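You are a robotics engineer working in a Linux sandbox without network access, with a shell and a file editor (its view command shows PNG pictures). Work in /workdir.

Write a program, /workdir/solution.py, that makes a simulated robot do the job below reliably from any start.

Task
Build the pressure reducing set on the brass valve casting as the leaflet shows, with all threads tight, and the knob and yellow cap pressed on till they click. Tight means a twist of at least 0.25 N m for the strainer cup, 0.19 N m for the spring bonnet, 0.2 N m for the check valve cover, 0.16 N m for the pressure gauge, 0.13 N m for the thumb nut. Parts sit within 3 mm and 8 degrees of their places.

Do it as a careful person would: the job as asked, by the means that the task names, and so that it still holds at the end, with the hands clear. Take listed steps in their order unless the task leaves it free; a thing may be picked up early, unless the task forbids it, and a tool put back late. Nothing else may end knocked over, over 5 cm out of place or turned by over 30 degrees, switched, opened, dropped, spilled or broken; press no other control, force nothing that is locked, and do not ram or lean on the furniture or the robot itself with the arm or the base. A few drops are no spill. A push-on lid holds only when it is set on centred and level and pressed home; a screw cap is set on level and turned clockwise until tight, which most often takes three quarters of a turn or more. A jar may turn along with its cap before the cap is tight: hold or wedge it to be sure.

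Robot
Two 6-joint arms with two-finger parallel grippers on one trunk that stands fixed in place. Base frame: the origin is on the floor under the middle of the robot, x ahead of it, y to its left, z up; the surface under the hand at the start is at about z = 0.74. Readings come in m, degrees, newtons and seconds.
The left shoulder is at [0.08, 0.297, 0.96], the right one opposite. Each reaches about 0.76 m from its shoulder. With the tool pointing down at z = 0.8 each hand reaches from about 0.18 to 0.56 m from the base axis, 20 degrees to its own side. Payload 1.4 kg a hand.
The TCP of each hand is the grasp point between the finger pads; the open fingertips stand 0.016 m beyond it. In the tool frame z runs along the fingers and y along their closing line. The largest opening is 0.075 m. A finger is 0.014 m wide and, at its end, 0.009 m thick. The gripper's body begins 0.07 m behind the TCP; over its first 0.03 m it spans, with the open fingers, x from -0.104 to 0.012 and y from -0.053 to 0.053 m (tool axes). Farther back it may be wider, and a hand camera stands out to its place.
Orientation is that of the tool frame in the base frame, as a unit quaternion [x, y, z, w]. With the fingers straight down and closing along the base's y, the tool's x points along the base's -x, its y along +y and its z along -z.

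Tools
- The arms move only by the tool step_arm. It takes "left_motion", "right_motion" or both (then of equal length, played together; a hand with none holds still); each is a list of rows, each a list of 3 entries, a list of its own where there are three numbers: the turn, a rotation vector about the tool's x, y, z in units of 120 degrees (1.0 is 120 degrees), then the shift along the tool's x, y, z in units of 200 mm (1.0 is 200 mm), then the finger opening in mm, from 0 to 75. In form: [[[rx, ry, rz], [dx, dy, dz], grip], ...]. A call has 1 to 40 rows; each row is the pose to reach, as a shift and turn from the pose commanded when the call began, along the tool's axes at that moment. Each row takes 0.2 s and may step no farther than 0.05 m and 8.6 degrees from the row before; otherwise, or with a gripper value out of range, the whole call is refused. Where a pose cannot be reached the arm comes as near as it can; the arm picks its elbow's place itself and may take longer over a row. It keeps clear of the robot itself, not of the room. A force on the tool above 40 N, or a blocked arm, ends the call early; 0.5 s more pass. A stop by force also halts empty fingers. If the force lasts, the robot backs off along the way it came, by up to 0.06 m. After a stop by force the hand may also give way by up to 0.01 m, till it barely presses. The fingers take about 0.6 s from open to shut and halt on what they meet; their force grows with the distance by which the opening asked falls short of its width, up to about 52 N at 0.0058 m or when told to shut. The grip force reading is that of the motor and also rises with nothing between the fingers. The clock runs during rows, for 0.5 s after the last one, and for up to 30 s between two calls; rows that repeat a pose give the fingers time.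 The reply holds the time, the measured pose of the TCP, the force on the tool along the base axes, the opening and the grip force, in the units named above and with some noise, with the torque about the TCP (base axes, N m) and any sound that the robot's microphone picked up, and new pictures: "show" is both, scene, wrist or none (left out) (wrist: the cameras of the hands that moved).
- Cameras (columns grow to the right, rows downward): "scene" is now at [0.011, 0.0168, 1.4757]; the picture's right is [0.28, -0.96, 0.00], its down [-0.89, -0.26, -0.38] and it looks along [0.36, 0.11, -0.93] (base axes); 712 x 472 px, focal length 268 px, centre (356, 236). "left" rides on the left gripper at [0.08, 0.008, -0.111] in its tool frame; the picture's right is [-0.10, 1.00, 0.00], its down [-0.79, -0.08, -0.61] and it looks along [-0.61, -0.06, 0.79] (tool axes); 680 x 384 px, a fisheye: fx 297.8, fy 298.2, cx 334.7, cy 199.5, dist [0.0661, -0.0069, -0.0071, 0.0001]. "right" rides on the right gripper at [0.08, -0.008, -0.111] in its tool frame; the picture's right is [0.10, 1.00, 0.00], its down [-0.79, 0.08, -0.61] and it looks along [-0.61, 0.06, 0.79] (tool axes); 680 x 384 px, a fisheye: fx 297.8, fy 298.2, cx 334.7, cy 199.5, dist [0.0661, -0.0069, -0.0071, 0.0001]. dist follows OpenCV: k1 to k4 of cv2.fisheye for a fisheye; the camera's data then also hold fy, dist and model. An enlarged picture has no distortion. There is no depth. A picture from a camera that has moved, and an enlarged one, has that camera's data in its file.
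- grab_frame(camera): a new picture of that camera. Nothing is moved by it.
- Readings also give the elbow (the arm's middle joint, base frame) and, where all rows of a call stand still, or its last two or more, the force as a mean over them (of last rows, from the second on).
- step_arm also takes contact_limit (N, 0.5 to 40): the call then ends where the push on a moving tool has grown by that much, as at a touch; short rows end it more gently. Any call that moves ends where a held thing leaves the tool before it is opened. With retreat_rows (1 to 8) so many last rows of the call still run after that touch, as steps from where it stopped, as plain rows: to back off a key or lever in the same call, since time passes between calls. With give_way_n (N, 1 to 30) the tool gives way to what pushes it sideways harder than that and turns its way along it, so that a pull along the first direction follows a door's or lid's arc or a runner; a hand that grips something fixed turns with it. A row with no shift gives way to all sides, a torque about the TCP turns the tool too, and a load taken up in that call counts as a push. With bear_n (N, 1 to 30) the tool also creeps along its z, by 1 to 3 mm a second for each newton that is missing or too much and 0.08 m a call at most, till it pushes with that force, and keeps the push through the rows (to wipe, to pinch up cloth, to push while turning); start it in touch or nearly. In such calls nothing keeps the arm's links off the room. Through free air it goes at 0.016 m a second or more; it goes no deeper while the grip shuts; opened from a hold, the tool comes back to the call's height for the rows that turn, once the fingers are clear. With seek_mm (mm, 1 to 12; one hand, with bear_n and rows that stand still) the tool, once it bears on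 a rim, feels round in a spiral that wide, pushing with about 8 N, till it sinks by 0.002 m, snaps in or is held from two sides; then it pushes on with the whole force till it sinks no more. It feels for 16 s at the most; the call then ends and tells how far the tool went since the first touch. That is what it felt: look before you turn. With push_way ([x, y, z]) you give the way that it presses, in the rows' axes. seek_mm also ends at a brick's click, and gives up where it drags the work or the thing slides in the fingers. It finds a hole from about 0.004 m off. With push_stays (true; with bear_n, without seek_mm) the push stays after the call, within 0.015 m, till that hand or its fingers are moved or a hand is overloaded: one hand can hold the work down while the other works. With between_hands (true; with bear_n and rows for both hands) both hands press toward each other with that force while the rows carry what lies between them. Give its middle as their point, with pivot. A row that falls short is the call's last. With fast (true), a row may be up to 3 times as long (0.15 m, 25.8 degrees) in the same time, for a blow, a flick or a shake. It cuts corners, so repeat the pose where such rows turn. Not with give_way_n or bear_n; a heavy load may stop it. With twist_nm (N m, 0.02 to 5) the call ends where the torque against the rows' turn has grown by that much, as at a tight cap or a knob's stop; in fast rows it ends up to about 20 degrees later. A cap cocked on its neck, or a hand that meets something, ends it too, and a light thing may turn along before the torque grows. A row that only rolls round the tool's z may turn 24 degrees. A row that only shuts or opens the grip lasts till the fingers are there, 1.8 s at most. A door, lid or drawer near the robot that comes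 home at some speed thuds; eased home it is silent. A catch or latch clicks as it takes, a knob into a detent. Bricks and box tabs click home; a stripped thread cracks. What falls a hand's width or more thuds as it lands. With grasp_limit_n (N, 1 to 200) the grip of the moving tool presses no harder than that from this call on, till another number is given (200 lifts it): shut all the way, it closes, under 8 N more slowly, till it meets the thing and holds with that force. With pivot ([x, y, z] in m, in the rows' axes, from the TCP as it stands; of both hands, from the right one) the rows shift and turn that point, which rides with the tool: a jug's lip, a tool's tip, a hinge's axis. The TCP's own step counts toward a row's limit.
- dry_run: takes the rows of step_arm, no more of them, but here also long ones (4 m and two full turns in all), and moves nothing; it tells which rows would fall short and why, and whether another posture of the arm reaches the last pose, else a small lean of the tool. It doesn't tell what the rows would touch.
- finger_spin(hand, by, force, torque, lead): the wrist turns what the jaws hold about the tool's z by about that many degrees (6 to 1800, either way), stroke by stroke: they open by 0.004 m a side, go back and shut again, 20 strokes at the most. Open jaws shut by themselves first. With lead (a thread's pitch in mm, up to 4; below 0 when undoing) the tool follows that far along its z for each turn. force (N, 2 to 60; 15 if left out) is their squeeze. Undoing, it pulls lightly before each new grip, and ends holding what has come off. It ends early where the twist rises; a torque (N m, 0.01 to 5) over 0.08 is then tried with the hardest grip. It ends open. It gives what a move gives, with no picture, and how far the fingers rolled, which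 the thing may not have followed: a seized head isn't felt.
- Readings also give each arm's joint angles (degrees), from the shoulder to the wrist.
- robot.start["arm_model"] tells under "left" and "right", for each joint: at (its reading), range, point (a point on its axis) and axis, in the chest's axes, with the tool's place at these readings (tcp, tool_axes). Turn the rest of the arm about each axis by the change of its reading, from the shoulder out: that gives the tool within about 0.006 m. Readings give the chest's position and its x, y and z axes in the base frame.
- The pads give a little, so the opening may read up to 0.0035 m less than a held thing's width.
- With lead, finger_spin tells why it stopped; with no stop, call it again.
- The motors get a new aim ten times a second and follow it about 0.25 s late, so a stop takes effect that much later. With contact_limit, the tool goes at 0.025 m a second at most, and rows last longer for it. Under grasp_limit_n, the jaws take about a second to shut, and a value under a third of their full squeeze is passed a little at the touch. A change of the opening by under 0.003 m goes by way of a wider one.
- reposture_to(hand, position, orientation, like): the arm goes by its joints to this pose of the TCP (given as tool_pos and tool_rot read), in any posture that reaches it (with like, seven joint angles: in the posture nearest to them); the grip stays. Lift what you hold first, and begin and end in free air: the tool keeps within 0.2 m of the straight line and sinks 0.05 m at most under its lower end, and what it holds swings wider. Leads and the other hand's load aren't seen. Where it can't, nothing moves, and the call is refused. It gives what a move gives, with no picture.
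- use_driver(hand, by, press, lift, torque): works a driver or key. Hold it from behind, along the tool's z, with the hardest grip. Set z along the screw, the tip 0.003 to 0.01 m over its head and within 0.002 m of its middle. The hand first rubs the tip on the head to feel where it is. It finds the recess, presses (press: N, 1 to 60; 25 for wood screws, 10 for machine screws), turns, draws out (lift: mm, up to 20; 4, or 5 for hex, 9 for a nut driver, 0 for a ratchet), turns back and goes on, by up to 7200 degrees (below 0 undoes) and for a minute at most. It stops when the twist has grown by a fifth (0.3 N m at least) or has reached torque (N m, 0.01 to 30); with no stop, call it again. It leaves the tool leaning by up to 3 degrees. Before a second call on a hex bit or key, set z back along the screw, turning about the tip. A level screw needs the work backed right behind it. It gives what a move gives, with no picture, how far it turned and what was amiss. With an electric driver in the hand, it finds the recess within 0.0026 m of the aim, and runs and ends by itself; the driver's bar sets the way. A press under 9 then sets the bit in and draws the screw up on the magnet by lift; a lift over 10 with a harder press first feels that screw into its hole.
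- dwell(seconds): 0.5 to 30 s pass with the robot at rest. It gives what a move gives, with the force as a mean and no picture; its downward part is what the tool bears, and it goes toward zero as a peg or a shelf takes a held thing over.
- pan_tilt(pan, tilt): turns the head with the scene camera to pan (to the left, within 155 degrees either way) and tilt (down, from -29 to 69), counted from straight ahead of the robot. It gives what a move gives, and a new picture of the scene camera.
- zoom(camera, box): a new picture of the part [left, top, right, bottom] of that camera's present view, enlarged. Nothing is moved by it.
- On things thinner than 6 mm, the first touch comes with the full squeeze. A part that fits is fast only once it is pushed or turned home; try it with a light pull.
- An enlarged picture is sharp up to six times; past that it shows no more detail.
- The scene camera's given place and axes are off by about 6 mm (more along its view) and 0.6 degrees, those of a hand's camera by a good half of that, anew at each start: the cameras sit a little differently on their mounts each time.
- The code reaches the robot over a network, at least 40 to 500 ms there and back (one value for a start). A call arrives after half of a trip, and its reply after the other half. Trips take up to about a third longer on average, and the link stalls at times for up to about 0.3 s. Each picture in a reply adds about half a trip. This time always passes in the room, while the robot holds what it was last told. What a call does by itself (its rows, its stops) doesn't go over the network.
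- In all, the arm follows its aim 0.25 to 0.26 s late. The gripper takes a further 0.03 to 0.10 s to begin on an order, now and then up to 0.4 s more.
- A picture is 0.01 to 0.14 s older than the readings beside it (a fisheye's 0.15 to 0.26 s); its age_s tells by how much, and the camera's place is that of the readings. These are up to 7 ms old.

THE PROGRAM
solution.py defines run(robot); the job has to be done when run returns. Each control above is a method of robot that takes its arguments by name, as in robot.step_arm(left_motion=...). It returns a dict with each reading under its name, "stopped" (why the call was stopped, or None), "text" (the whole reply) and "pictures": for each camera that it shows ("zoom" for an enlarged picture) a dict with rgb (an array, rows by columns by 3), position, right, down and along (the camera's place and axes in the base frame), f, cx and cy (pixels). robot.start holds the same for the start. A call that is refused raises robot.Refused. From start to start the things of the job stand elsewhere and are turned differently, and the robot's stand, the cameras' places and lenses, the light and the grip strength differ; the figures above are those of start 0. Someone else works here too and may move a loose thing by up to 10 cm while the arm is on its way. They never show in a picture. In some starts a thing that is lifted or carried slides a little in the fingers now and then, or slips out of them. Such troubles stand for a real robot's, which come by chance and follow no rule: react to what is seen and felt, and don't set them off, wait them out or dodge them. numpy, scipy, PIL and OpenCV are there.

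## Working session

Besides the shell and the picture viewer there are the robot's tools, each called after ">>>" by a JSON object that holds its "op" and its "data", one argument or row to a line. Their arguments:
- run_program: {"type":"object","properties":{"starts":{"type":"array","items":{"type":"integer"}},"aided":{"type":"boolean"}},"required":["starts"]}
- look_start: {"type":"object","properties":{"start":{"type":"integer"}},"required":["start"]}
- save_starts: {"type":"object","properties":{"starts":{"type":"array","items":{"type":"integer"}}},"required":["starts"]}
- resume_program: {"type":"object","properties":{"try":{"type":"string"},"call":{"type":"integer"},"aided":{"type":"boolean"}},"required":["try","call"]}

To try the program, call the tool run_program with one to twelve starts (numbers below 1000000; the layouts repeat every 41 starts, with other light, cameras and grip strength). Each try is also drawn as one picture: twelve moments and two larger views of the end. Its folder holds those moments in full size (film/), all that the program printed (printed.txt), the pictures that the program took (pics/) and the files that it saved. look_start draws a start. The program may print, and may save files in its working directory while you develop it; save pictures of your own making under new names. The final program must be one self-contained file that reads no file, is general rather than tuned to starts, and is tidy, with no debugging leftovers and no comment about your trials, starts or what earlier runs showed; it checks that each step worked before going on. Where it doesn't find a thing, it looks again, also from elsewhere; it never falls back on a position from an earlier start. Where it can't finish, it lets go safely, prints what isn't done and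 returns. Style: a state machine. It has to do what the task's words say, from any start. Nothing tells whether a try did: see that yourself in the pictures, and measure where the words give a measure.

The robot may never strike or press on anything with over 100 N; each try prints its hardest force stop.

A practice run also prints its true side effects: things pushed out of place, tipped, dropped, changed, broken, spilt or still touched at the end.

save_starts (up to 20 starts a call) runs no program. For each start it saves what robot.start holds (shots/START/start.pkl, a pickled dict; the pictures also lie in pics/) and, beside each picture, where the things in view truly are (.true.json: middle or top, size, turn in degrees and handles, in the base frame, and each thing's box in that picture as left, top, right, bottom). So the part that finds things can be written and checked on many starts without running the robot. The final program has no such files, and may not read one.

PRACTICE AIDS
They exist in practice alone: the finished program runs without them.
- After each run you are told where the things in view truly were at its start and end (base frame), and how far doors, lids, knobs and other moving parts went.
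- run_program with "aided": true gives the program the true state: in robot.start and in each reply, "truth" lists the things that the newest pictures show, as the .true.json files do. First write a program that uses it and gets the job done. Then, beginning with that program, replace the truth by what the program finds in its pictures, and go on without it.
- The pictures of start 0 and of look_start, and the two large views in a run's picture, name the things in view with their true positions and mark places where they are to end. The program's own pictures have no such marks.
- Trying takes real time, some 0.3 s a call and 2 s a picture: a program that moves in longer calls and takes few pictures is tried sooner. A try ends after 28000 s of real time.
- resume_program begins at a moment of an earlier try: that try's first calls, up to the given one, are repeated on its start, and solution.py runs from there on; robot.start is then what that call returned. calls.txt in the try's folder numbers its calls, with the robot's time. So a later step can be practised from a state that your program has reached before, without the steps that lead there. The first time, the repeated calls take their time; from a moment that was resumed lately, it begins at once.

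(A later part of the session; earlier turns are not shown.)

```bash
cd /workdir; cat src/i_find.py
```

```text
# ---------------------------------------------------------------- telling things by colour and outline

MAT_MIDDLE, MAT_REACH = np.array([0.43, 0, TABLE_Z]), np.array([0.23, 0.5, 1])
DIRECTIONS, EDGE_WORTH, GLARE = 8, 4, 231
BARE_WOOD = np.float32([32, -14, 60])

# Each material's colours as (share, three mean hues, their spreads) in hundredths; wood's are relative to its grain.
PALETTE = {
    MAT: [(80, -1, 0, 3, 5, 5, 22), (20, 2, -2, -33, 5, 5, 23)],
    WOOD: [(60, 1, 0, 0, 3, 4, 10), (18, 8, -7, -22, 5, 6, 22), (20, 18, -18, -65, 8, 9, 33),
           (2, -7, 10, 8, 5, 6, 17)],
    BRASS: [(41, 38, -30, 14, 5, 6, 26), (18, 28, -4, 35, 9, 16, 36), (18, 44, -45, -1, 5, 8, 25),
            (14, 28, -35, -67, 15, 11, 33), (5, 32, -14, -140, 10, 12, 25), (5, 55, -67, -19, 7, 12, 33)],
    BLACK: [(58, 23, 15, -53, 5, 6, 45), (28, 24, 6, -101, 11, 6, 40), (15, 42, -10, -88, 9, 10, 51)],
    WHITE: [(65, 22, 16, 69, 5, 6, 26), (23, 24, 6, 28, 6, 6, 35), (12, 36, -6, 26, 5, 6, 27)],
    GREY: [(57, 20, 16, 30, 5, 6, 33), (43, 32, 0, 9, 6, 8, 27)],
    STEEL: [(57, 22, 16, 64, 5, 6, 23), (28, 33, 3, -47, 7, 8, 56), (15, 44, -20, -8, 5, 7, 34)],
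    BLUE: [(37, 1, 55, -47, 19, 17, 47), (32, -50, 80, -10, 16, 14, 21), (31, -40, 84, -77, 16, 10, 35)],
    GREEN: [(40, -67, -51, -61, 25, 11, 34), (37, -59, -34, 12, 13, 7, 26), (23, -87, -50, 8, 7, 6, 20)],
    YELLOW: [(49, 22, -36, 55, 5, 25, 19), (33, 50, -136, -32, 8, 30, 30), (18, 36, -109, 36, 6, 29, 27)],
    ORANGE: [(76, 60, -26, 32, 11, 6, 20), (24, 92, -47, -35, 13, 11, 29)],
    RED: [(61, 98, 8, 13, 20, 5, 19), (39, 126, -13, -36, 31, 12, 34)],
    CLEAR: [(64, 16, 17, 54, 5, 5, 26), (36, 18, 11, -4, 6, 5, 24)],
}


def mat_colour(view):
    pixels = np.stack(np.meshgrid(*[np.arange(0, n, 4) for n in view.size]), -1)
    mat = mat_mask(view.rgb)[::4, ::4] & np.all(np.abs(view.on_plane(pixels, TABLE_Z) - MAT_MIDDLE) < MAT_REACH, -1)
    if mat.sum() < 30:
        raise Trouble("the bench mat is not in view")
    return np.median(view.rgb[::4, ::4][mat], 0).astype(np.float32) + 6


def plan_view(wide, tiles, low, high, z, step):
    """Pictures from one camera joined into a view straight down, with a pixel to each step at height z.

    Its colours are given in units of the mat's colour; they are zero where nothing is seen.
    """
    grid = plane_grid(low, np.rint((high - low)[:2] / step).astype(int), step, z)
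    base = warp(wide.rgb.astype(np.float32) + 6, wide, grid)
    base[~shrink(base[..., 0] > 5.9, 3)] = 0
    total, weight = base.copy(), np.ones(grid.shape[:2], np.float32)
    for tile in tiles:
        corners = (tile.on_plane(tile.size * np.array([[0, 0], [0, 1], [1, 0], [1, 1]]), z) - low)[:, :2] / step
        part = tuple(slice(max(int(a), 0), max(int(b), 0)) for a, b in zip(corners.min(0), corners.max(0)))
        if min(weight[part].shape) < 20:
            continue
        feather = cv2.distanceTransform(np.pad(np.ones(tile.size[::-1] - 6, np.uint8), 3), cv2.DIST_L1, 3)
        smooth = blur(tile.rgb.astype(np.float32) + 6, 0.35 * step * tile.scale(grid[part].mean((0, 1))))
        image = warp(np.dstack([smooth, np.minimum(feather, 40)]), tile, grid[part])
        image, inside = image[..., :3], image[..., 3]
        own, other = image[inside > 0][::7], base[part][inside > 0][::7]
        sound = (np.maximum(own, other).max(-1) < GLARE) & (np.minimum(own, other).min(-1) > 30)
        if sound.sum() > 100:
            gain = np.median(other[sound] / own[sound], 0)
            trust = inside ** 2 * min(gain.mean(), 1.5) ** 4
            total[part] += np.maximum(image * gain, base[part] * (image > GLARE)) * trust[..., None]
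            weight[part] += trust
    cy, cx = (wide.p - low)[:2] / step
    return View(dict(rgb=total / weight[..., None] / mat_colour(wide), position=wide.p, right=[0, 1, 0],
                     down=[1, 0, 0], along=-UP, f=(wide.p[2] - z) / step, cx=cx, cy=cy))


def hues(rgb):
    """Redness, blueness and lightness, in hundredths of log scales."""
    return np.log(rgb + 1e-3) @ np.float32([[100, 0, 30], [-100, -100, 50], [0, 100, 20]])


def grain(hue, on_board, pace):
    """The hues of the bare board, which change across its grain and hardly along it."""
    if on_board.sum() < 100 * pace:
        return BARE_WOOD
    usual = np.clip(np.median(hue[on_board][::5], 0), BARE_WOOD - [16, 16, 45], BARE_WOOD + [16, 20, 60])
    relative = (np.clip(hue - usual, [-16, -20, -25], [16, 22, 35]) * on_board[..., None] * 3 + 128).astype(np.uint8)
    narrow = cv2.medianBlur(np.ascontiguousarray(relative[:, ::pace]), 9)
    return usual + (cv2.resize(narrow, hue.shape[1::-1]).astype(np.float32) - 128) / 3


def likelihood(hue, material):
    layers, total = np.moveaxis(hue, -1, 0).astype(np.float32, order="C"), 0
    for share, *row in PALETTE[material]:
        distance = sum(np.square((layer - mean) / spread) for layer, mean, spread in zip(layers, row[:3], row[3:]))
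        total = total + share * 630 / (row[3] * row[4] * row[5]) * np.exp(-0.5 * np.minimum(distance, 60))
    return total


@lru_cache(maxsize=None)
def aspect(shape, distance, polar, around):
    """What an eye sees of a shape: skin points with their colours and areas, and edges with their tangents."""
    solid = Solid(shape)
    eye = solid.middle + distance * (np.sin(polar) * heading(around) + np.cos(polar) * UP)
    spacing = np.clip(solid.size / 14, 1.2 * MM, 3 * MM)
    points, normals, colours = solid.skin(spacing)
    facing = np.sum(normals * unit(eye - points), 1)
    seen = facing > 0.15
    seen[seen] = ~solid.hides(points[seen], eye)
    rims, tangents = solid.edges(eye, spacing)
    worth = np.r_[facing[seen] * (spacing / MM) ** 2, np.full(len(rims), EDGE_WORTH * spacing / MM)]
    return np.r_[points[seen], rims], colours[seen], tangents, worth.astype(np.float32)


def seen_from(solid, eye):
    """The solid's aspect in the base frame."""
    sight = (eye - solid.middle) @ solid.R
    polar, around, turn = angle_between(sight, UP), azimuth(sight), solid.R
    if isinstance(solid.shape, Lathe):
        polar, around, turn = round(polar / 0.1) * 0.1, 0, turn @ rot_z(around)
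    else:
        polar, around = round(polar / 0.2) * 0.2, round(around / 0.3) * 0.3
    points, colours, tangents, worth = aspect(solid.shape, 0.75 if norm(sight) > 0.35 else 0.18, polar, around)
    return solid.p + points @ turn.T, colours, tangents @ turn.T, worth


def tipped(tilts):
    """Turns that tip a round part by these angles, in a coarse ring of directions."""
    return [rot(heading(around) * tilt) for tilt in tilts
            for around in np.linspace(0, 2 * np.pi, 1 + int(15 * abs(np.sin(tilt))), endpoint=False)]


@lru_cache(maxsize=None)
def rests(kind):
    """The ways in which a part can lie on level ground."""
    if not kind.round:
        return [rot_z(yaw * DEG) @ rot([roll * DEG, 0, 0]) for yaw in range(0, 360, 15) for roll in (0, 90, 180, 270)]
    outline = np.r_[kind.shape.starts, kind.shape.starts * [-1, 1]]
    hull = outline[cv2.convexHull(np.float32(outline / MM), returnPoints=False).ravel()]
    tilts = {round(abs(azimuth(side)), 3) for side in np.roll(hull, -1, 0) - hull if norm(side) > 6 * MM}
    return tipped(sorted(tilt for tilt in tilts if tilt < 1.6 or not kind.either_way))


class Sighting:
    """How a solid fits a picture: its score, how well colours and edges agree, and how much of it is in view."""

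    def __init__(self, solid, values, shown, worth, edge):
        self.solid, self.score, self.shown = solid, values @ worth, shown @ worth / worth.sum()
        self.colour, self.outline = (values[part] @ worth[part] / ((0.75 * shown[part] + 0.25) @ worth[part])
                                     for part in (~edge, edge))
        self.quality = np.clip(self.colour + 0.9, 0, 1.7) * np.clip(self.outline, 0, 0.7)


class Evidence:
    """For each pixel of a plan view, how much speaks for each material and for an edge in each direction.

    The mat's layer tells instead whether the pixel is seen and not yet explained, the wood's whether it is bare.
    """

    SCALE = 40

    def __init__(self, view, board):
        self.view, self.board = view, board
        self.per_mm = view.f[0] / (view.p[2] - BOARD_Z) * MM
        corner, following = view.on_plane([[0, 0], [0, 1]], TABLE_Z)
        self.ground = plane_grid(corner, view.size[::-1], following[0] - corner[0], TABLE_Z)
        nearer = (view.p[2] - BOARD_Z) / (view.p[2] - TABLE_Z)
        raised = in_strips(lambda ground: board.outside(view.p + (ground - view.p) * nearer), self.ground)
        beyond = np.minimum(in_strips(board.outside, self.ground), raised)
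        seen = shrink(np.pad(view.rgb[2:-2, 2:-2, 0] > 0, 2), 5)
        self.layers = np.zeros((*seen.shape, len(PALETTE) + DIRECTIONS), np.int8)
        self.weigh_colours(seen & (raised < -2 * MM), beyond)
        self.weigh_edges((np.abs(raised) < 1.5 * MM) | (np.abs(beyond) < 1.5 * MM))
        self.blank(~seen | (in_strips(board.in_work_area, self.ground) == 0))

    def weigh_colours(self, on_board, beyond):
        hue = hues(self.view.rgb)
        wood = hue - grain(hue, on_board, round(10 * self.per_mm))
        for first in range(0, len(hue), 64):
            rows = slice(first, first + 64)
            odds = [likelihood((wood if material == WOOD else hue)[rows], material) for material in PALETTE]
            odds[WOOD] = odds[MAT] * (beyond[rows] > -4 * MM) + odds[WOOD] * (beyond[rows] < 4 * MM)
            rest = odds[WOOD] + 0.1 * sum(odds[2:]) + 0.2
            odds[BRASS] = odds[BRASS] + 0.3 * odds[WHITE] + 0.6 * odds[WOOD] * on_board[rows]
            for k, own in enumerate(odds):
                self.layers[rows, :, k] = np.clip(np.log((own + 0.1) / rest), -1.5, 1.5) * self.SCALE
            self.layers[rows, :, WOOD] = np.where(odds[WOOD] > 0.5 * rest, 1, -1)
        self.layers[..., MAT] = 1

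    def weigh_edges(self, board_rim):
        image = blur(np.sqrt(90 * self.view.rgb), 0.5)
        image = np.dstack([cv2.Sobel(image, -1, *order, scale=1 / 8) for order in ((1, 0), (0, 1))])

        def slopes(strip):
            return np.stack([norm(strip[..., 3:] * np.float32(np.cos(a)) - strip[..., :3] * np.float32(np.sin(a)))
                             for a in np.arange(DIRECTIONS) * np.pi / DIRECTIONS])

        steepest = in_strips(lambda strip: slopes(strip).max(0), image) + 1e-3
        usual = steepest ** 3 * (blur(steepest, 1.8) + 0.07)
        for first in range(0, len(image), 64):
            rows = slice(first, first + 64)
            weights = np.clip(slopes(image[rows]) ** 4 / usual[rows] - 0.6, -0.5, np.where(board_rim[rows], 0.25, 1))
            self.layers[rows, :, len(PALETTE):] = np.moveaxis(weights, 0, -1) * self.SCALE

    def blank(self, mask):
        self.layers[mask] = 0

    def claim(self, solid):
        """Takes a solid's outline out of the evidence."""
        mask = np.zeros(self.layers.shape[:2], np.uint8)
        for piece in solid.pieces():
            if isinstance(piece.shape, Hull):
                rays = unit(piece.at(piece.shape.corners) - self.view.p)
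                rays[:, 2] = np.minimum(rays[:, 2], -0.1)
                outline = cv2.convexHull(np.rint(self.view.project(self.view.p + rays)).astype(np.int32))
                cv2.fillConvexPoly(mask, outline, 1)
            else:
                spots = np.rint(self.view.project(piece.skin(1.5 * MM)[0])).astype(int)
                spots = spots[self.view.shows(spots)]
                mask[spots[:, 1], spots[:, 0]] = 1
        self.blank(grow(mask, 2 * round(2 * self.per_mm) + 1))

    def marks(self, solid):
        """The pixel, layer and worth of each point at which a solid is tested."""
        points, colours, tangents, worth = seen_from(solid, self.view.p)
        pixels = self.view.project(points)
        along = self.view.project(points[len(colours):] + 1e-4 * tangents) - pixels[len(colours):]
        direction = np.rint(azimuth(along.T) / np.pi * DIRECTIONS).astype(int) % DIRECTIONS
        return np.rint(pixels).astype(int), np.r_[colours, len(PALETTE) + direction], worth

    def values(self, pixels, layers):
        pixels = np.clip(pixels, 0, self.view.size - 1)
        return self.layers[pixels[..., 1], pixels[..., 0], layers]

    def judge(self, solid):
        pixels, layers, worth = self.marks(solid)
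        return Sighting(solid, self.values(pixels, layers) / self.SCALE, self.values(pixels, MAT), worth,
                        layers >= len(PALETTE))

    def slide(self, solid, reach, step):
        """The best score of a solid as it slides over the picture by so many mm, and where its middle then shows."""
        pixels, layers, worth = self.marks(solid)
        offsets = np.arange(-int(reach / step), int(reach / step) + 1) * max(1, round(step * self.per_mm))
        shifts = np.stack(np.meshgrid(offsets, offsets), -1).reshape(-1, 2)
        strides = np.array([1, self.view.size[0]]) * self.layers.shape[2]
        cells = (shifts @ strides)[:, None] + (np.clip(pixels, 0, self.view.size - 1) @ strides + layers)
        scores = self.layers.take(cells, mode="clip") @ worth / self.SCALE
        return scores.max(), self.view.project(solid.middle) + shifts[scores.argmax()]

    def rested(self, shape, R, pixel):
        """The shape at rest on the bench, with its middle showing at this pixel."""
        middle = ball_of(shape)[0]
        points = (skin_of(shape, 3 * MM)[0] - middle) @ R.T
        low = points[:, 2].min()
        points = points[points[:, 2] < low + BOARD_Z - TABLE_Z]
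        heights = TABLE_Z - low + np.linspace(0, BOARD_Z - TABLE_Z, 15)
        middles = self.view.on_plane(pixel, heights[:, None])
        cloud = middles[:, None] + points
        sunk = np.max(np.minimum(BOARD_Z - cloud[..., 2], -self.board.outside(cloud)), 1)
        return Solid(shape, middles[np.argmax(sunk < np.where(heights < heights[-1], 1.5 * MM, 1))] - R @ middle, R)

    def climb(self, shape, R, pixel, free=False):
        """Shifts a shape and turns it, about the vertical or freely, to where it fits best."""
        score, pixel = self.slide(self.rested(shape, R, pixel), 3, 1)
        step = min(8 * DEG, 5 * MM / ball_of(shape)[1]) if free or not isinstance(shape, Lathe) or abs(R[2, 2]) < 0.99 else 0
        while step > 0.8 * MM / ball_of(shape)[1]:
            was = score
            for axis, sign in itertools.product(R.T[:2] if free else [UP], (-1, 1)):
                turned = rot(axis * sign * step) @ R
                other, where = self.slide(self.rested(shape, turned, pixel), 2, 1)
                if other > score:
                    score, pixel, R = other, where, turned
            step *= 0.9 if score > was else 0.5
        score, pixel = self.slide(self.rested(shape, R, pixel), 1, 0.5)
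        return self.judge(self.rested(shape, R, pixel))

    def sweep(self, shape, turns, pixel, reach, count):
        """The few best, and well distinct, among these turns of a shape, each with its pixel."""
        trials = [(*self.slide(self.rested(shape, R, pixel), reach, max(1.5, reach / 6)), R) for R in turns]
        axes, kept = np.s_[:, 2:] if isinstance(shape, Lathe) else np.s_[:], []
        for _, where, R in sorted(trials, key=lambda trial: -trial[0]):
            if len(kept) < count and all(np.abs(R - other)[axes].max() > 0.5 for other, _ in kept):
                kept.append((R, where))
        return kept

    def search(self, kind, pixel, reach):
        """The best fit of a part within so many mm of a pixel; it lies level unless it plainly leans on something."""
        shape = kind.shape
        starts = self.sweep(shape, rests(kind), pixel, reach, 3)
        if kind.round and all(R[2, 2] < 0.99 for R, _ in starts):
            starts += self.sweep(shape, [np.eye(3)], pixel, reach, 1)
        fits = [self.climb(shape, R, where) for R, where in starts]
        level = max(fits, key=lambda seen: seen.score + abs(seen.score) * 0.04 * (seen.solid.axis[2] > 0.99))
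        if not kind.round:
            return level
        pixel, poor = self.view.project(level.solid.middle), level.quality < 0.3 < level.colour
        propped = poor or abs(self.board.outside(level.solid.middle)) < kind.diameter / 2 + 8 * MM
        starts = [(level.solid.R, pixel)] + self.sweep(shape, tipped(np.radians([20, 40]) if propped else []), pixel,
                                                       reach if poor else 6, 1 + poor)
        leaning = max((self.climb(shape, R, where, True) for R, where in starts), key=lambda seen: seen.score)
        plain = leaning.score - level.score > abs(level.score) * (0.06 if propped else 0.25)
        return leaning if plain and angle_between(leaning.solid.axis, level.solid.axis) > 8 * DEG else level

    def proposals(self, kind, tried):
        """The places not yet tried that hold most of a part's colours."""
        shares = np.bincount(kind.colours, minlength=len(PALETTE)) / len(kind.colours)
        size = int(1.5 * ball_of(kind.shape)[1] / MM * self.per_mm / 2) | 1
        vote = 0
        for k in np.flatnonzero(shares > 0.1):
            layer = np.clip(self.layers[::2, ::2, k] / np.float32(self.SCALE) + 0.9, 0, 1.5) * self.layers[::2, ::2, MAT]
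            vote = vote + np.minimum(cv2.blur(layer, (size, size)), 1.5 * shares[k])
        sharp = cv2.blur((self.layers[::2, ::2, len(PALETTE):].max(-1) > self.SCALE / 2).astype(np.float32), (size, size))
        vote = blur(vote * np.minimum(sharp / 0.1, 1), 1 + size / 8)
        peaks = (vote > 0.06) & (vote >= cv2.dilate(vote, np.ones((size, size), np.uint8)))
        for pixel in np.argwhere(peaks)[np.argsort(-vote[peaks])][:, ::-1] * 2.0:
            if all(norm(pixel - other) > size / 2 for other in tried):
                tried.append(pixel)
                yield pixel

    def find(self, kinds, least=0.22):
        """Finds those of the parts that are in view, the plainest first, and claims them."""
        found, entries, tried = {}, [], {kind: [] for kind in kinds}
        for count, needed in zip((2, 1, 3, 3), np.maximum((0.55, 0.4, 0.3, 0), least)):
            for kind in kinds:
                reach = int(0.5 * ball_of(kind.shape)[1] / MM) + 2
                for pixel in itertools.islice(self.proposals(kind, tried[kind]), count * (kind.name not in found)):
                    entries.append((self.search(kind, pixel, reach), kind))
            while entries := [(self.judge(seen.solid), kind) for seen, kind in entries if kind.name not in found]:
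                seen, kind = max(entries, key=lambda entry: entry[0].score * max(entry[0].quality - needed, 0) ** 0.5)
                if seen.quality <= needed:
                    break
                found[kind.name] = seen
                self.claim(seen.solid)
        return found

    def match(self, layer, boxes, degrees):
        """Fits a pattern of boxes to a layer; gives the share met, the pixel and the yaw."""
        vote = cv2.resize(np.sign(layer).astype(np.float32), None, fx=0.25, fy=0.25, interpolation=cv2.INTER_AREA)
        origin = self.view.on_plane([1.5, 1.5], TABLE_Z)
        step = self.view.on_plane([1.5, 5.5], TABLE_Z)[0] - origin[0]
        share, place, yaw = match_pattern(vote, origin, step, boxes, degrees)
        return share, self.view.project(at_height(place, TABLE_Z)), yaw

    def find_leaflet(self):
        boxes = [([0, -0.21], [0.06, 0.21], -1), ([-0.02, -0.21], [0, 0.21], 2),
                 ([0, 0.24], [0.03, 0.27], 2), ([0, -0.27], [0.03, -0.24], 2)]
        share, pixel, yaw = self.match(self.layers[..., WOOD], boxes, np.arange(-18, 19, 1.5))
        return Solid(LEAFLET, self.view.on_plane(pixel, TABLE_Z), rot_z(yaw)) if share > 0.4 else None

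    def find_casting(self, shape):
        _, pixel, yaw = self.match(self.layers[..., BRASS], [([-0.16, -0.018], [0.16, 0.018], 1)], range(0, 180, 3))
        fits = [self.follow(self.rested(shape, rot_z(turn), pixel), 24) for turn in (yaw, yaw + np.pi)]
        return max(fits, key=lambda seen: seen.score)

    def follow(self, solid, reach):
        """The best fit of a solid that may have slid by so many mm and turned a little."""
        return self.climb(solid.shape, solid.R, self.slide(solid, reach, 2)[1])

    def confirm(self, solid, reach=4):
        """The best fit of a solid close to where it is thought to be."""
        _, pixel = self.slide(solid, reach, 1)
        shift = self.view.on_plane(pixel, solid.middle[2]) - solid.middle
        return self.judge(Solid(solid.shape, solid.p + shift, solid.R))
```

```bash
cd /workdir; mkdir -p keep; for s in 2 3 4 5 6 7 8 9 11 12 13 16; do du -sh runs/027_start$s | cut -f1; done | tr '\n' ' '; df -h /workdir | tail -1; sed -n '/== spring plate/,/== spring bonnet/p' runs/027_start2/OUT.txt | cut -c1-220; head -3 runs/027_start2/OUT.txt | cut -c1-250; echo; sed -n '/== check valve t/,/== check valve cover/p' runs/027_start3/OUT.txt | cut -c1-220;  sed -n '/== stop lever/,/== thumb/p' runs/027_start3/OUT.txt | cut -c1-200
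```

```text
104M 149M 128M 183M 121M 234M 180M 152M 148M 109M 116M 125M /dev/vda        252G  4.0G   78G   5% /
== spring plate t 680
  look r spring plate mat 1 c0.00 s0.00 s0.00 s0.04 [] moved None tilt None 0 n 513
!! fetch the spring plate is not where it was seen t 688 n 513 {'name': 'spring plate', 'centre': [0.194, 0.18, 0.749], 'size': [0.027, 0.027, 0.019], 'yaw': -71.0, 'tilt': 0, 'foot_top_z': [0.74, 0.759]}
Setback in fetch: the spring plate is not where it was seen
SURVEY t 709 missing [] casting [ 340.76 -311.93] -90 sh 0.55 tilted {'spring plate': 130} mem 338
  look l spring bonnet mat 1 c0.94 s0.94 [0.77] moved [ 0.34 -0.33  0.54] tilt 0 0 n 540
    closed at [-0.45 -0.06 -0.55]
  pick l spring bonnet c 0.1 lean 0 at [0.4 0.1] w 37/36.1 ok True t 736
  put [0.38 0.05 0.75] q 0
!! fetch no way was found to take the spring plate t 746 n 560 {'name': 'spring plate', 'centre': [0.194, 0.18, 0.749], 'size': [0.027, 0.027, 0.019], 'yaw': -71.0, 'tilt': 0, 'foot_top_z': [0.74, 0.759]}
Setback in fetch: no way was found to take the spring plate
SURVEY t 765 missing [] casting [ 340.76 -311.93] -90 sh 0.55 tilted {'spring plate': 130} mem 340
!! fetch no way was found to take the spring plate t 765 n 582 {'name': 'spring plate', 'centre': [0.194, 0.18, 0.749], 'size': [0.027, 0.027, 0.019], 'yaw': -71.0, 'tilt': 0, 'foot_top_z': [0.74, 0.759]}
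Setback in fetch: no way was found to take the spring plate
SURVEY t 785 missing [] casting [ 340.76 -311.93] -90 sh 0.55 tilted {'spring plate': 130} mem 340
!! fetch no way was found to take the spring plate t 785 n 600 {'name': 'spring plate', 'centre': [0.194, 0.18, 0.749], 'size': [0.027, 0.027, 0.019], 'yaw': -71.0, 'tilt': 0, 'foot_top_z': [0.74, 0.759]}
SKIPPED spring plate
SURVEY t 805 missing [] casting [ 340.76 -311.93] -90 sh 0.55 tilted {} mem 340
== spring bonnet t 805
SURVEY t 14 missing [] casting [ 341.23 -312.35] -90 sh 0.55 tilted {} mem 300
== cup seal t 82
  look l cup seal mat 1 c1.01 [0.85] moved [0.02 0.42 0.12] tilt 0 0 n 61

== check valve t 1112
  look l stop lever mat 0 c0.68 [0.81] moved [ 0.37 -1.46 -0.02] tilt 1 0 n 877
    closed at [-0.37  0.18 -0.59]
  pick l stop lever c 3.8 lean 0 at [0.25 0.28] w 17/15.8 ok True t 1131
  put [0.25 0.   0.74] q 0
  look l check valve mat 1 c0.81 s0.99 [0.6] moved [-0.19  2.29 -0.49] tilt 90 90 n 906
  pick l check valve c 7.1 lean 126 at [0.19 0.3 ] w 20/35.5 ok False t 1150
!! fetch no way was found to take the check valve t 1150 n 913 {'name': 'check valve', 'centre': [0.181, 0.297, 0.75], 'size': [0.02, 0.02, 0.036], 'yaw': 90.0, 'tilt': 90, 'foot_top_z': [0.74, 0.76]}
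Setback in fetch: no way was found to take the check valve
SURVEY t 1171 missing [] casting [ 320.73 -190.73] -88 sh 0.5 tilted {'check valve': 90} mem 337
!! fetch no way was found to take the check valve t 1171 n 940 {'name': 'check valve', 'centre': [0.181, 0.297, 0.75], 'size': [0.02, 0.02, 0.036], 'yaw': 90.0, 'tilt': 90, 'foot_top_z': [0.74, 0.76]}
Setback in fetch: no way was found to take the check valve
SURVEY t 1192 missing [] casting [ 320.76 -190.75] -88 sh 0.5 tilted {'check valve': 90} mem 337
!! fetch no way was found to take the check valve t 1192 n 964 {'name': 'check valve', 'centre': [0.181, 0.297, 0.75], 'size': [0.02, 0.02, 0.036], 'yaw': 90.0, 'tilt': 90, 'foot_top_z': [0.74, 0.76]}
Setback in fetch: no way was found to take the check valve
SURVEY t 1213 missing [] casting [ 320.76 -190.74] -88 sh 0.5 tilted {'check valve': 90} mem 337
!! fetch no way was found to take the check valve t 1213 n 988 {'name': 'check valve', 'centre': [0.181, 0.297, 0.75], 'size': [0.02, 0.02, 0.036], 'yaw': 90.0, 'tilt': 90, 'foot_top_z': [0.74, 0.76]}
SKIPPED check valve
SURVEY t 1235 missing [] casting [ 320.77 -190.75] -88 sh 0.51 tilted {'check valve': 90} mem 337
== check valve cover t 1235
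== stop lever t 1742
  look l stop lever mat 1 c0.46 s0.42 [0.82] moved [ 0.1   1.68 -0.05] tilt 1 2 n 1326
    closed at [ 0.58  1.06 -0.12]
  pick l stop lever c 1.0 lean 0 at [0.24 0.03] w 17/15.4 ok True t 1760
  put [0.25 0.   0.74] q 0
  look l stop lever mat 1 c0.53 s0.56 [0.81] moved [-0.08 -0.26 -0.04] tilt 1 2 n 1351
    closed at [-0.15  0.52  1.36]
  pick l stop lever c 1.0 lean 0 at [0.24 0.03] w 17/15.5 ok True t 1784
  put [0.25 0.   0.74] q 0
  look l stop lever mat 1 c0.53 s0.53 [0.81] moved [ 0.46 -0.38 -0.05] tilt 1 2 n 1377
    closed at [ 0.71 -0.74  0.69]
  pick l stop lever c 1.0 lean 0 at [0.24 0.03] w 17/15.6 ok True t 1808
  put [0.26 0.   0.74] q 0
  look l stop lever mat 1 c0.45 s0.54 [0.84] moved [ 0.33  0.46 -0.04] tilt 1 2 n 1403
    closed at [-0.08  0.74 -0.41]
  pick l stop lever c 1.0 lean 0 at [0.24 0.03] w 17/15.8 ok True t 1833
  put [0.26 0.   0.74] q 0
  look l stop lever mat 1 c0.46 s0.55 [0.83] moved [ 0.31  0.51 -0.05] tilt 1 2 n 1430
    closed at [-0.95  1.8  -0.31]
  pick l stop lever c 1.0 lean 0 at [0.24 0.03] w 17/15.6 ok True t 1858
  put [0.25 0.   0.74] q 0
  look l stop lever mat 1 c0.46 s0.52 [0.82] moved [ 0.52  0.28 -0.03] tilt 1 2 n 1457
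    closed at [ 0.61 -0.84  0.67]
  pick l stop lever c 1.0 lean 0 at [0.24 0.03] w 17/15.6 ok True t 1881
  put [0.26 0.   0.74] q 0
  look l stop lever mat 1 c0.43 s0.56 [0.84] moved [ 0.28  0.38 -0.05] tilt 1 2 n 1482
    closed at [-1.15  0.72 -0.57]
  pick l stop lever c 1.0 lean 0 at [0.24 0.03] w 17/15.5 ok True t 1907
  put [0.26 0.   0.74] q 0
  look l stop lever mat 1 c0.40 s0.53 [0.82] moved [ 0.96 -0.11 -0.03] tilt 1 2 n 1510
    closed at [ 0.45  1.1  -0.63]
  pick l stop lever c 1.0 lean 0 at [0.24 0.03] w 17/15.7 ok True t 1930
  put [0.25 0.   0.74] q 0
  look l stop lever mat 1 c0.46 s0.48 [0.81] moved [ 0.07  0.27 -0.04] tilt 1 2 n 1534
    closed at [-0.62  0.48 -0.29]
  pick l stop lever c 1.0 lean 0 at [0.24 0.03] w 17/15.6 ok True t 1952
  put [0.25 0.   0.74] q 0
  look l stop lever mat 1 c0.41 s0.50 [0.84] moved [ 0.47  0.42 -0.04] tilt 1 2 n 1558
    closed at [-0.58  0.97 -0.79]
  pick l stop lever c 1.0 lean 0 at [0.24 0.03] w 17/15.5 ok True t 1978
  put [0.26 0.   0.74] q 0
  look l stop lever mat 1 c0.41 s0.58 [0.83] moved [ 0.75 -0.35 -0.03] tilt 1 2 n 1586
    closed at [-1.15  1.67  0.68]
  pick l stop lever c 1.0 lean 0 at [0.24 0.03] w 17/15.6 ok True t 2003
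  put [0.25 0.   0.74] q 0
  look l stop lever mat 1 c0.47 s0.54 [0.83] moved [ 0.99 -0.56 -0.05] tilt 1 2 n 1613
    closed at [-0.49  0.67 -0.54]
  pick l stop lever c 1.0 lean 0 at [0.24 0.03] w 17/15.6 ok True t 2025
  put [0.25 0.   0.74] q 0
  look l stop lever mat 1 c0.58 s0.57 [0.83] moved [ 1.41 -0.16 -0.05] tilt 1 2 n 1637
    closed at [-0.38  0.58 -1.18]
  pick l stop lever c 1.0 lean 0 at [0.24 0.03] w 17/15.8 ok True t 2048
  put [0.25 0.   0.74] q 0
  look l stop lever mat 1 c0.49 s0.49 [0.81] moved [ 0.49  0.7  -0.04] tilt 1 2 n 1662
    closed at [-0.15 -0.19 -0.64]
  pick l stop lever c 1.0 lean 0 at [0.24 0.03] w 17/15.4 ok True t 2075
  put [0.26 0.   0.74] q 0
!! fetch the stop lever was handled often, to no avail t 2085 n 1683 {'name': 'stop lever', 'centre': [0.242, 0.018, 0.745], 'size': [0.065, 0.017, 0.012], 'yaw': -60.0, 'tilt': 2, 'foot_top_z': [0.73
Setback in fetch: the stop lever was handled often, to no avail
SURVEY t 2103 missing [] casting [ 319.33 -191.15] -90 sh 0.51 tilted {'check valve': 90} mem 355
!! fetch the stop lever was handled often, to no avail t 2103 n 1704 {'name': 'stop lever', 'centre': [0.242, 0.018, 0.745], 'size': [0.065, 0.017, 0.012], 'yaw': -60.0, 'tilt': 2, 'foot_top_z': [0.73
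Setback in fetch: the stop lever was handled often, to no avail
SURVEY t 2121 missing [] casting [ 319.34 -191.15] -90 sh 0.51 tilted {'check valve': 90} mem 361
!! fetch the stop lever was handled often, to no avail t 2121 n 1721 {'name': 'stop lever', 'centre': [0.242, 0.018, 0.745], 'size': [0.065, 0.017, 0.012], 'yaw': -60.0, 'tilt': 2, 'foot_top_z': [0.73
Setback in fetch: the stop lever was handled often, to no avail
SURVEY t 2140 missing [] casting [ 319.34 -191.15] -90 sh 0.5 tilted {'check valve': 90} mem 361
!! fetch the stop lever was handled often, to no avail t 2140 n 1738 {'name': 'stop lever', 'centre': [0.242, 0.018, 0.745], 'size': [0.065, 0.017, 0.012], 'yaw': -60.0, 'tilt': 2, 'foot_top_z': [0.73
SKIPPED stop lever
SURVEY t 2158 missing [] casting [ 319.34 -191.15] -90 sh 0.51 tilted {'check valve': 90} mem 361
== thumb nut t 2158
```

```bash
cd /workdir; sed -n '/== slip ring/,/== spring plate/p' runs/027_start5/OUT.txt | cut -c1-200; sed -n '/== stop lever/,/== thumb/p' runs/027_start5/OUT.txt | cut -c1-200; echo ------11;  sed -n '/== slip ring/,/== spring plate/p' runs/027_start11/OUT.txt | cut -c1-200;  sed -n '/== thumb/,$p' runs/027_start11/OUT.txt | cut -c1-200
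```

```text
== slip ring t 664
  look r slip ring mat 1 c1.08 s1.08 [0.81] moved [-0.09  0.73  0.2 ] tilt 0 0 n 500
    closed at [0.86 0.12 0.02]
  pick r slip ring c 5.8 lean -36 at [ 0.6 -0. ] w 36/34.7 ok True t 681
    held [0.66] d [-0.36  0.09 -0.02] axis [-34.22  -0.03]
  put [ 0.34 -0.06  0.74] q 0
  look r slip ring mat 1 c1.10 s1.10 [0.89] moved [-0.21 -0.29  0.25] tilt 0 0 n 524
    closed at [-0.11 -0.81 -0.32]
  pick r slip ring c 0.9 lean 0 at [ 0.34 -0.06] w 36/34.2 ok True t 709
    yaw -55 span -45 20 d 386
    held [0.89] d [-0.14  0.48 -0.  ] axis [-0.02 -0.1 ]
    port mat 1 [0.54] moved [ 0.48 -0.05] 0.0
    enter True L[-1.1  0.4 72. ] S[-2.1 -0.3 63.8] E[-1.3 -0.9 62.4] start 60 n 549
    port mat 1 [0.54] moved [-0.16  0.09] -0.1
    SEEN None sh 0.47 TRUE [-1.17  2.88] dz -1 tilt 14 BAD t 751 n 559
!! check the slip ring is not seen to be in its place t 751 n 559 {'name': 'slip ring', 'centre': [0.424, -0.16, 0.807], 'size': [0.035, 0.035, 0.011], 'yaw': -115.0, 'tilt': 14, 'foot_top_z': [0.796,
Setback in check: the slip ring is not seen to be in its place
SURVEY t 767 missing [] casting [ 419.45 -157.8 ] -106 sh 0.51 tilted {'check valve': 103, 'spring plate': 25} mem 365
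    yaw -50 span -50 15 d 385
    port mat 1 [0.53] moved [ 1.28 -0.07] 0.1
    SEEN None sh 0.51 TRUE [-1.17  2.88] dz -1 tilt 14 BAD t 782 n 587
SURVEY t 794 missing ['slip ring'] casting [ 419.42 -157.8 ] -106 sh 0.51 tilted {'check valve': 103, 'spring plate': 25} mem 365
  scan left [0.35 0.53] ['slip ring']
  scan left [0.35 0.37] ['slip ring']
  scan left [0.35 0.21] ['slip ring']
  scan left [0.35 0.05] ['slip ring']
  scan right [ 0.35 -0.11] ['slip ring']
  scan right [ 0.35 -0.27] ['slip ring']
  scan left [0.5  0.53] ['slip ring']
  scan left [0.5  0.37] ['slip ring']
  scan left [0.5  0.21] ['slip ring']
  scan left [0.5  0.05] ['slip ring']
  scan right [ 0.5  -0.11] ['slip ring']
  scan right [ 0.5  -0.27] ['slip ring']
  scan left [0.65 0.53] ['slip ring']
  scan left [0.65 0.37] ['slip ring']
  scan left [0.65 0.21] ['slip ring']
  scan left [0.65 0.05] ['slip ring']
  scan right [ 0.65 -0.11] ['slip ring']
  scan right [ 0.65 -0.27] ['slip ring']
  scan left [0.8  0.53] []
!! fetch no way was found to take the slip ring t 914 n 704 {'name': 'slip ring', 'centre': [0.424, -0.16, 0.807], 'size': [0.035, 0.035, 0.011], 'yaw': -115.0, 'tilt': 14, 'foot_top_z': [0.796, 0.817
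Setback in fetch: no way was found to take the slip ring
SURVEY t 930 missing [] casting [ 419.43 -157.8 ] -106 sh 0.51 tilted {'check valve': 103, 'spring plate': 25, 'slip ring': 32} mem 365
!! fetch no way was found to take the slip ring t 930 n 723 {'name': 'slip ring', 'centre': [0.424, -0.16, 0.807], 'size': [0.035, 0.035, 0.011], 'yaw': -115.0, 'tilt': 14, 'foot_top_z': [0.796, 0.817
Setback in fetch: no way was found to take the slip ring
SURVEY t 947 missing [] casting [ 419.42 -157.8 ] -106 sh 0.51 tilted {'check valve': 103, 'spring plate': 25, 'slip ring': 32} mem 365
!! fetch no way was found to take the slip ring t 947 n 740 {'name': 'slip ring', 'centre': [0.424, -0.16, 0.807], 'size': [0.035, 0.035, 0.011], 'yaw': -115.0, 'tilt': 14, 'foot_top_z': [0.796, 0.817
SKIPPED slip ring
SURVEY t 964 missing [] casting [ 419.43 -157.8 ] -106 sh 0.51 tilted {'check valve': 103, 'spring plate': 25, 'slip ring': 32} mem 365
== coil spring t 964
  look l coil spring mat 1 c0.46 s0.40 [0.59] moved [0.46 1.14 0.  ] tilt 0 0 n 762
    closed at [ 0.36 -0.52 -0.8 ]
  pick l coil spring c 4.5 lean -30 at [0.65 0.41] w 26/25.6 ok True t 987
    held [0.35, 0.48] d [1.65 0.1  0.86] axis [-30.65  -0.13]
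  put [ 0.34 -0.06  0.74] q 0
  look r coil spring mat 1 c0.93 s0.93 [0.78] moved [-0.38 -0.7   0.01] tilt 0 0 n 790
    closed at [-0.51 -0.2   0.43]
  pick r coil spring c 0.9 lean 0 at [ 0.34 -0.06] w 26/26.0 ok True t 1017
    yaw -5 span -95 25 d 385
    held [0.7] d [ 0.7   0.07 -0.  ] axis [-0.41  0.29]
    port mat 1 [0.53] moved [0.84 0.2 ] 0.0
    enter True L[ 0.   0.6 72.9] S[-1.   0.  56.7]  start 58 n 811
    port mat 1 [0.59] moved [0.1  0.12] 0.0
    SEEN dz -0.9 tilt 1 sh 0.80 TRUE [0.83 1.88] dz 0 tilt 0  t 1042 n 821
== spring plate t 1042
== stop lever t 2132
  look l stop lever mat 1 c0.41 [0.83] moved [-0.1   0.66 -0.06] tilt 1 0 n 1625
    closed at [-0.61  0.26 -0.03]
  pick l stop lever c 3.8 lean 0 at [0.39 0.33] w 17/15.4 ok True t 2145
  put [ 0.32 -0.04  0.74] q 0
  look r stop lever mat 1 c0.87 s0.90 [0.8] moved [ 0.09  0.28 -0.04] tilt 2 2 n 1647
    closed at [-0.36 -0.08  0.09]
  pick r stop lever c 0.4 lean 0 at [ 0.35 -0.02] w 17/15.5 ok True t 2175
!! fit there is no room to fit the stop lever t 2175 n 1657 {'name': 'stop lever', 'centre': [0.349, -0.025, 0.776], 'size': [0.065, 0.017, 0.012], 'yaw': -150.0, 'tilt': 1, 'foot_top_z': [0.769, 0.78
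Setback in fit: there is no room to fit the stop lever
  put [ 0.33 -0.05  0.74] q 0
SURVEY t 2202 missing [] casting [ 419.56 -156.48] -108 sh 0.47 tilted {'slip ring': 32} mem 365
  look r stop lever mat 1 c0.83 s0.83 [0.81] moved [ 0.18  0.26 -0.05] tilt 2 2 n 1691
    closed at [-0.84 -1.11 -0.06]
  pick r stop lever c 0.4 lean 0 at [ 0.35 -0.03] w 17/15.5 ok True t 2232
!! fit there is no room to fit the stop lever t 2232 n 1701 {'name': 'stop lever', 'centre': [0.358, -0.029, 0.774], 'size': [0.065, 0.017, 0.012], 'yaw': -135.0, 'tilt': 2, 'foot_top_z': [0.767, 0.78
Setback in fit: there is no room to fit the stop lever
  put [ 0.33 -0.04  0.74] q 0
SURVEY t 2259 missing [] casting [ 419.65 -156.49] -108 sh 0.49 tilted {'slip ring': 32} mem 365
  look r stop lever mat 1 c0.79 s0.83 [0.83] moved [ 0.02  0.61 -0.04] tilt 2 2 n 1735
    closed at [-1.39 -1.84 -0.21]
  pick r stop lever c 0.4 lean 0 at [ 0.35 -0.02] w 17/15.8 ok True t 2283
!! fit there is no room to fit the stop lever t 2283 n 1742 {'name': 'stop lever', 'centre': [0.357, -0.026, 0.774], 'size': [0.065, 0.017, 0.012], 'yaw': -135.0, 'tilt': 2, 'foot_top_z': [0.767, 0.78
Setback in fit: there is no room to fit the stop lever
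  put [ 0.33 -0.05  0.74] q 0
SURVEY t 2310 missing [] casting [ 419.61 -156.48] -108 sh 0.48 tilted {'slip ring': 32} mem 365
  look r stop lever mat 1 c0.82 s0.83 [0.78] moved [-1.13 -0.08 -0.05] tilt 2 2 n 1776
    closed at [-0.56 -0.06  0.32]
  pick r stop lever c 0.4 lean 0 at [ 0.35 -0.02] w 17/15.5 ok True t 2333
!! fit there is no room to fit the stop lever t 2333 n 1783 {'name': 'stop lever', 'centre': [0.354, -0.028, 0.775], 'size': [0.065, 0.017, 0.012], 'yaw': -135.0, 'tilt': 2, 'foot_top_z': [0.768, 0.78
SKIPPED stop lever
  put [ 0.33 -0.05  0.74] q 0
SURVEY t 2360 missing [] casting [ 419.61 -156.48] -108 sh 0.48 tilted {'slip ring': 32} mem 365
== thumb nut t 2360
------11
== slip ring t 610
  look r slip ring mat 1 c1.19 s1.19 [0.89] moved [0.01 1.47 0.23] tilt 0 0 n 429
    closed at [0.15 0.72 0.21]
  pick r slip ring c 0.9 lean 0 at [ 0.36 -0.01] w 36/34.2 ok True t 627
    yaw -50 span -70 20 d 278
    held [0.89] d [-0.01 -0.17 -0.  ] axis [0.57 0.25]
    port mat 1 [0.52] moved [0.34 0.01] 0.1
    enter True L[-0.5  0.1 72.6] S[-2.7  0.5 62.8]  start 60 n 450
    port mat 1 [0.51] moved [-0.23  0.14] 0.0
    SEEN None sh 0.49 TRUE [-1.22  1.9 ] dz -2 tilt 15 BAD t 656 n 460
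!! check the slip ring is not seen to be in its place t 656 n 460 {'name': 'slip ring', 'centre': [0.335, -0.301, 0.807], 'size': [0.035, 0.035, 0.011], 'yaw': 12.0, 'tilt': 15, 'foot_top_z': [0.795, 
Setback in check: the slip ring is not seen to be in its place
SURVEY t 677 missing [] casting [ 337.54 -302.59] -105 sh 0.47 tilted {} mem 354
    yaw -50 span -70 15 d 277
    port mat 1 [0.52] moved [ 1.   -0.13] 0.1
    SEEN None sh 0.50 TRUE [-1.22  1.9 ] dz -2 tilt 15 BAD t 692 n 492
SURVEY t 709 missing ['slip ring'] casting [ 337.54 -302.56] -105 sh 0.48 tilted {} mem 354
  scan left [0.2  0.37] ['slip ring']
  scan left [0.2  0.21] ['slip ring']
  scan left [0.2  0.05] ['slip ring']
  scan right [ 0.2  -0.11] ['slip ring']
  scan right [ 0.2  -0.27] ['slip ring']
  scan right [ 0.2  -0.43] ['slip ring']
  scan left [0.35 0.37] ['slip ring']
  scan left [0.35 0.21] ['slip ring']
  scan left [0.35 0.05] ['slip ring']
  scan right [ 0.35 -0.11] ['slip ring']
  scan right [ 0.35 -0.27] ['slip ring']
  scan right [ 0.35 -0.43] ['slip ring']
  scan left [0.5  0.37] ['slip ring']
  scan left [0.5  0.21] ['slip ring']
  scan left [0.5  0.05] ['slip ring']
  scan right [ 0.5  -0.11] ['slip ring']
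  scan right [ 0.5  -0.27] ['slip ring']
  scan right [ 0.5  -0.43] ['slip ring']
  scan left [0.65 0.37] []
!! fetch no way was found to take the slip ring t 852 n 608 {'name': 'slip ring', 'centre': [0.335, -0.301, 0.807], 'size': [0.035, 0.035, 0.011], 'yaw': 12.0, 'tilt': 15, 'foot_top_z': [0.795, 0.819]
Setback in fetch: no way was found to take the slip ring
SURVEY t 873 missing [] casting [ 337.54 -302.55] -105 sh 0.48 tilted {'slip ring': 41} mem 354
!! fetch no way was found to take the slip ring t 873 n 627 {'name': 'slip ring', 'centre': [0.335, -0.301, 0.807], 'size': [0.035, 0.035, 0.011], 'yaw': 12.0, 'tilt': 15, 'foot_top_z': [0.795, 0.819]
Setback in fetch: no way was found to take the slip ring
SURVEY t 892 missing [] casting [ 337.53 -302.56] -105 sh 0.48 tilted {'slip ring': 41} mem 354
!! fetch no way was found to take the slip ring t 892 n 644 {'name': 'slip ring', 'centre': [0.335, -0.301, 0.807], 'size': [0.035, 0.035, 0.011], 'yaw': 12.0, 'tilt': 15, 'foot_top_z': [0.795, 0.819]
SKIPPED slip ring
SURVEY t 911 missing [] casting [ 337.54 -302.55] -105 sh 0.48 tilted {'slip ring': 41} mem 354
== coil spring t 911
  look r coil spring mat 1 c0.85 s0.85 [0.74] moved [-0.51 -0.56 -0.04] tilt 0 0 n 667
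    closed at [-0.87 -0.27  0.49]
  pick r coil spring c 0.9 lean 0 at [ 0.24 -0.04] w 26/25.6 ok True t 930
    yaw -5 span -115 25 d 277
    held [0.68] d [-0.3   0.03  0.6 ] axis [0.47 0.4 ]
    port mat 1 [0.48] moved [0.69 0.39] -0.3
    enter True L[ 0.9  0.1 72.9] S[-0.6  0.3 56. ]  start 58 n 689
    port mat 1 [0.5] moved [ 0.47 -0.01] 0.1
    SEEN dz -1.9 tilt 0 sh 0.83 TRUE [0.78 1.9 ] dz 0 tilt 0  t 960 n 699
== spring plate t 960
== thumb nut t 1963
  look r thumb nut mat 0 c0.00 s0.00 [] moved None tilt None 0 n 1370
!! fetch the thumb nut is not where it was seen t 1971 n 1370 {'name': 'thumb nut', 'centre': [0.181, 0.164, 0.747], 'size': [0.018, 0.018, 0.014], 'yaw': 176.0, 'tilt': 0, 'foot_top_z': [0.74, 0.754]
Setback in fetch: the thumb nut is not where it was seen
SURVEY t 1994 missing [] casting [ 336.05 -302.08] -108 sh 0.46 tilted {'slip ring': 41, 'thumb nut': 77} mem 354
!! fetch no way was found to take the thumb nut t 1994 n 1391 {'name': 'thumb nut', 'centre': [0.181, 0.164, 0.747], 'size': [0.018, 0.018, 0.014], 'yaw': 176.0, 'tilt': 0, 'foot_top_z': [0.74, 0.754]
Setback in fetch: no way was found to take the thumb nut
SURVEY t 2020 missing [] casting [ 336.03 -302.06] -108 sh 0.46 tilted {'slip ring': 41, 'thumb nut': 77} mem 359
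!! fetch no way was found to take the thumb nut t 2020 n 1408 {'name': 'thumb nut', 'centre': [0.181, 0.164, 0.747], 'size': [0.018, 0.018, 0.014], 'yaw': 176.0, 'tilt': 0, 'foot_top_z': [0.74, 0.754]
Setback in fetch: no way was found to take the thumb nut
SURVEY t 2044 missing [] casting [ 336.03 -302.04] -108 sh 0.46 tilted {'slip ring': 41, 'thumb nut': 77} mem 359
!! fetch no way was found to take the thumb nut t 2044 n 1425 {'name': 'thumb nut', 'centre': [0.181, 0.164, 0.747], 'size': [0.018, 0.018, 0.014], 'yaw': 176.0, 'tilt': 0, 'foot_top_z': [0.74, 0.754]
SKIPPED thumb nut
The set is built.
END t 2044 cpu 256
```

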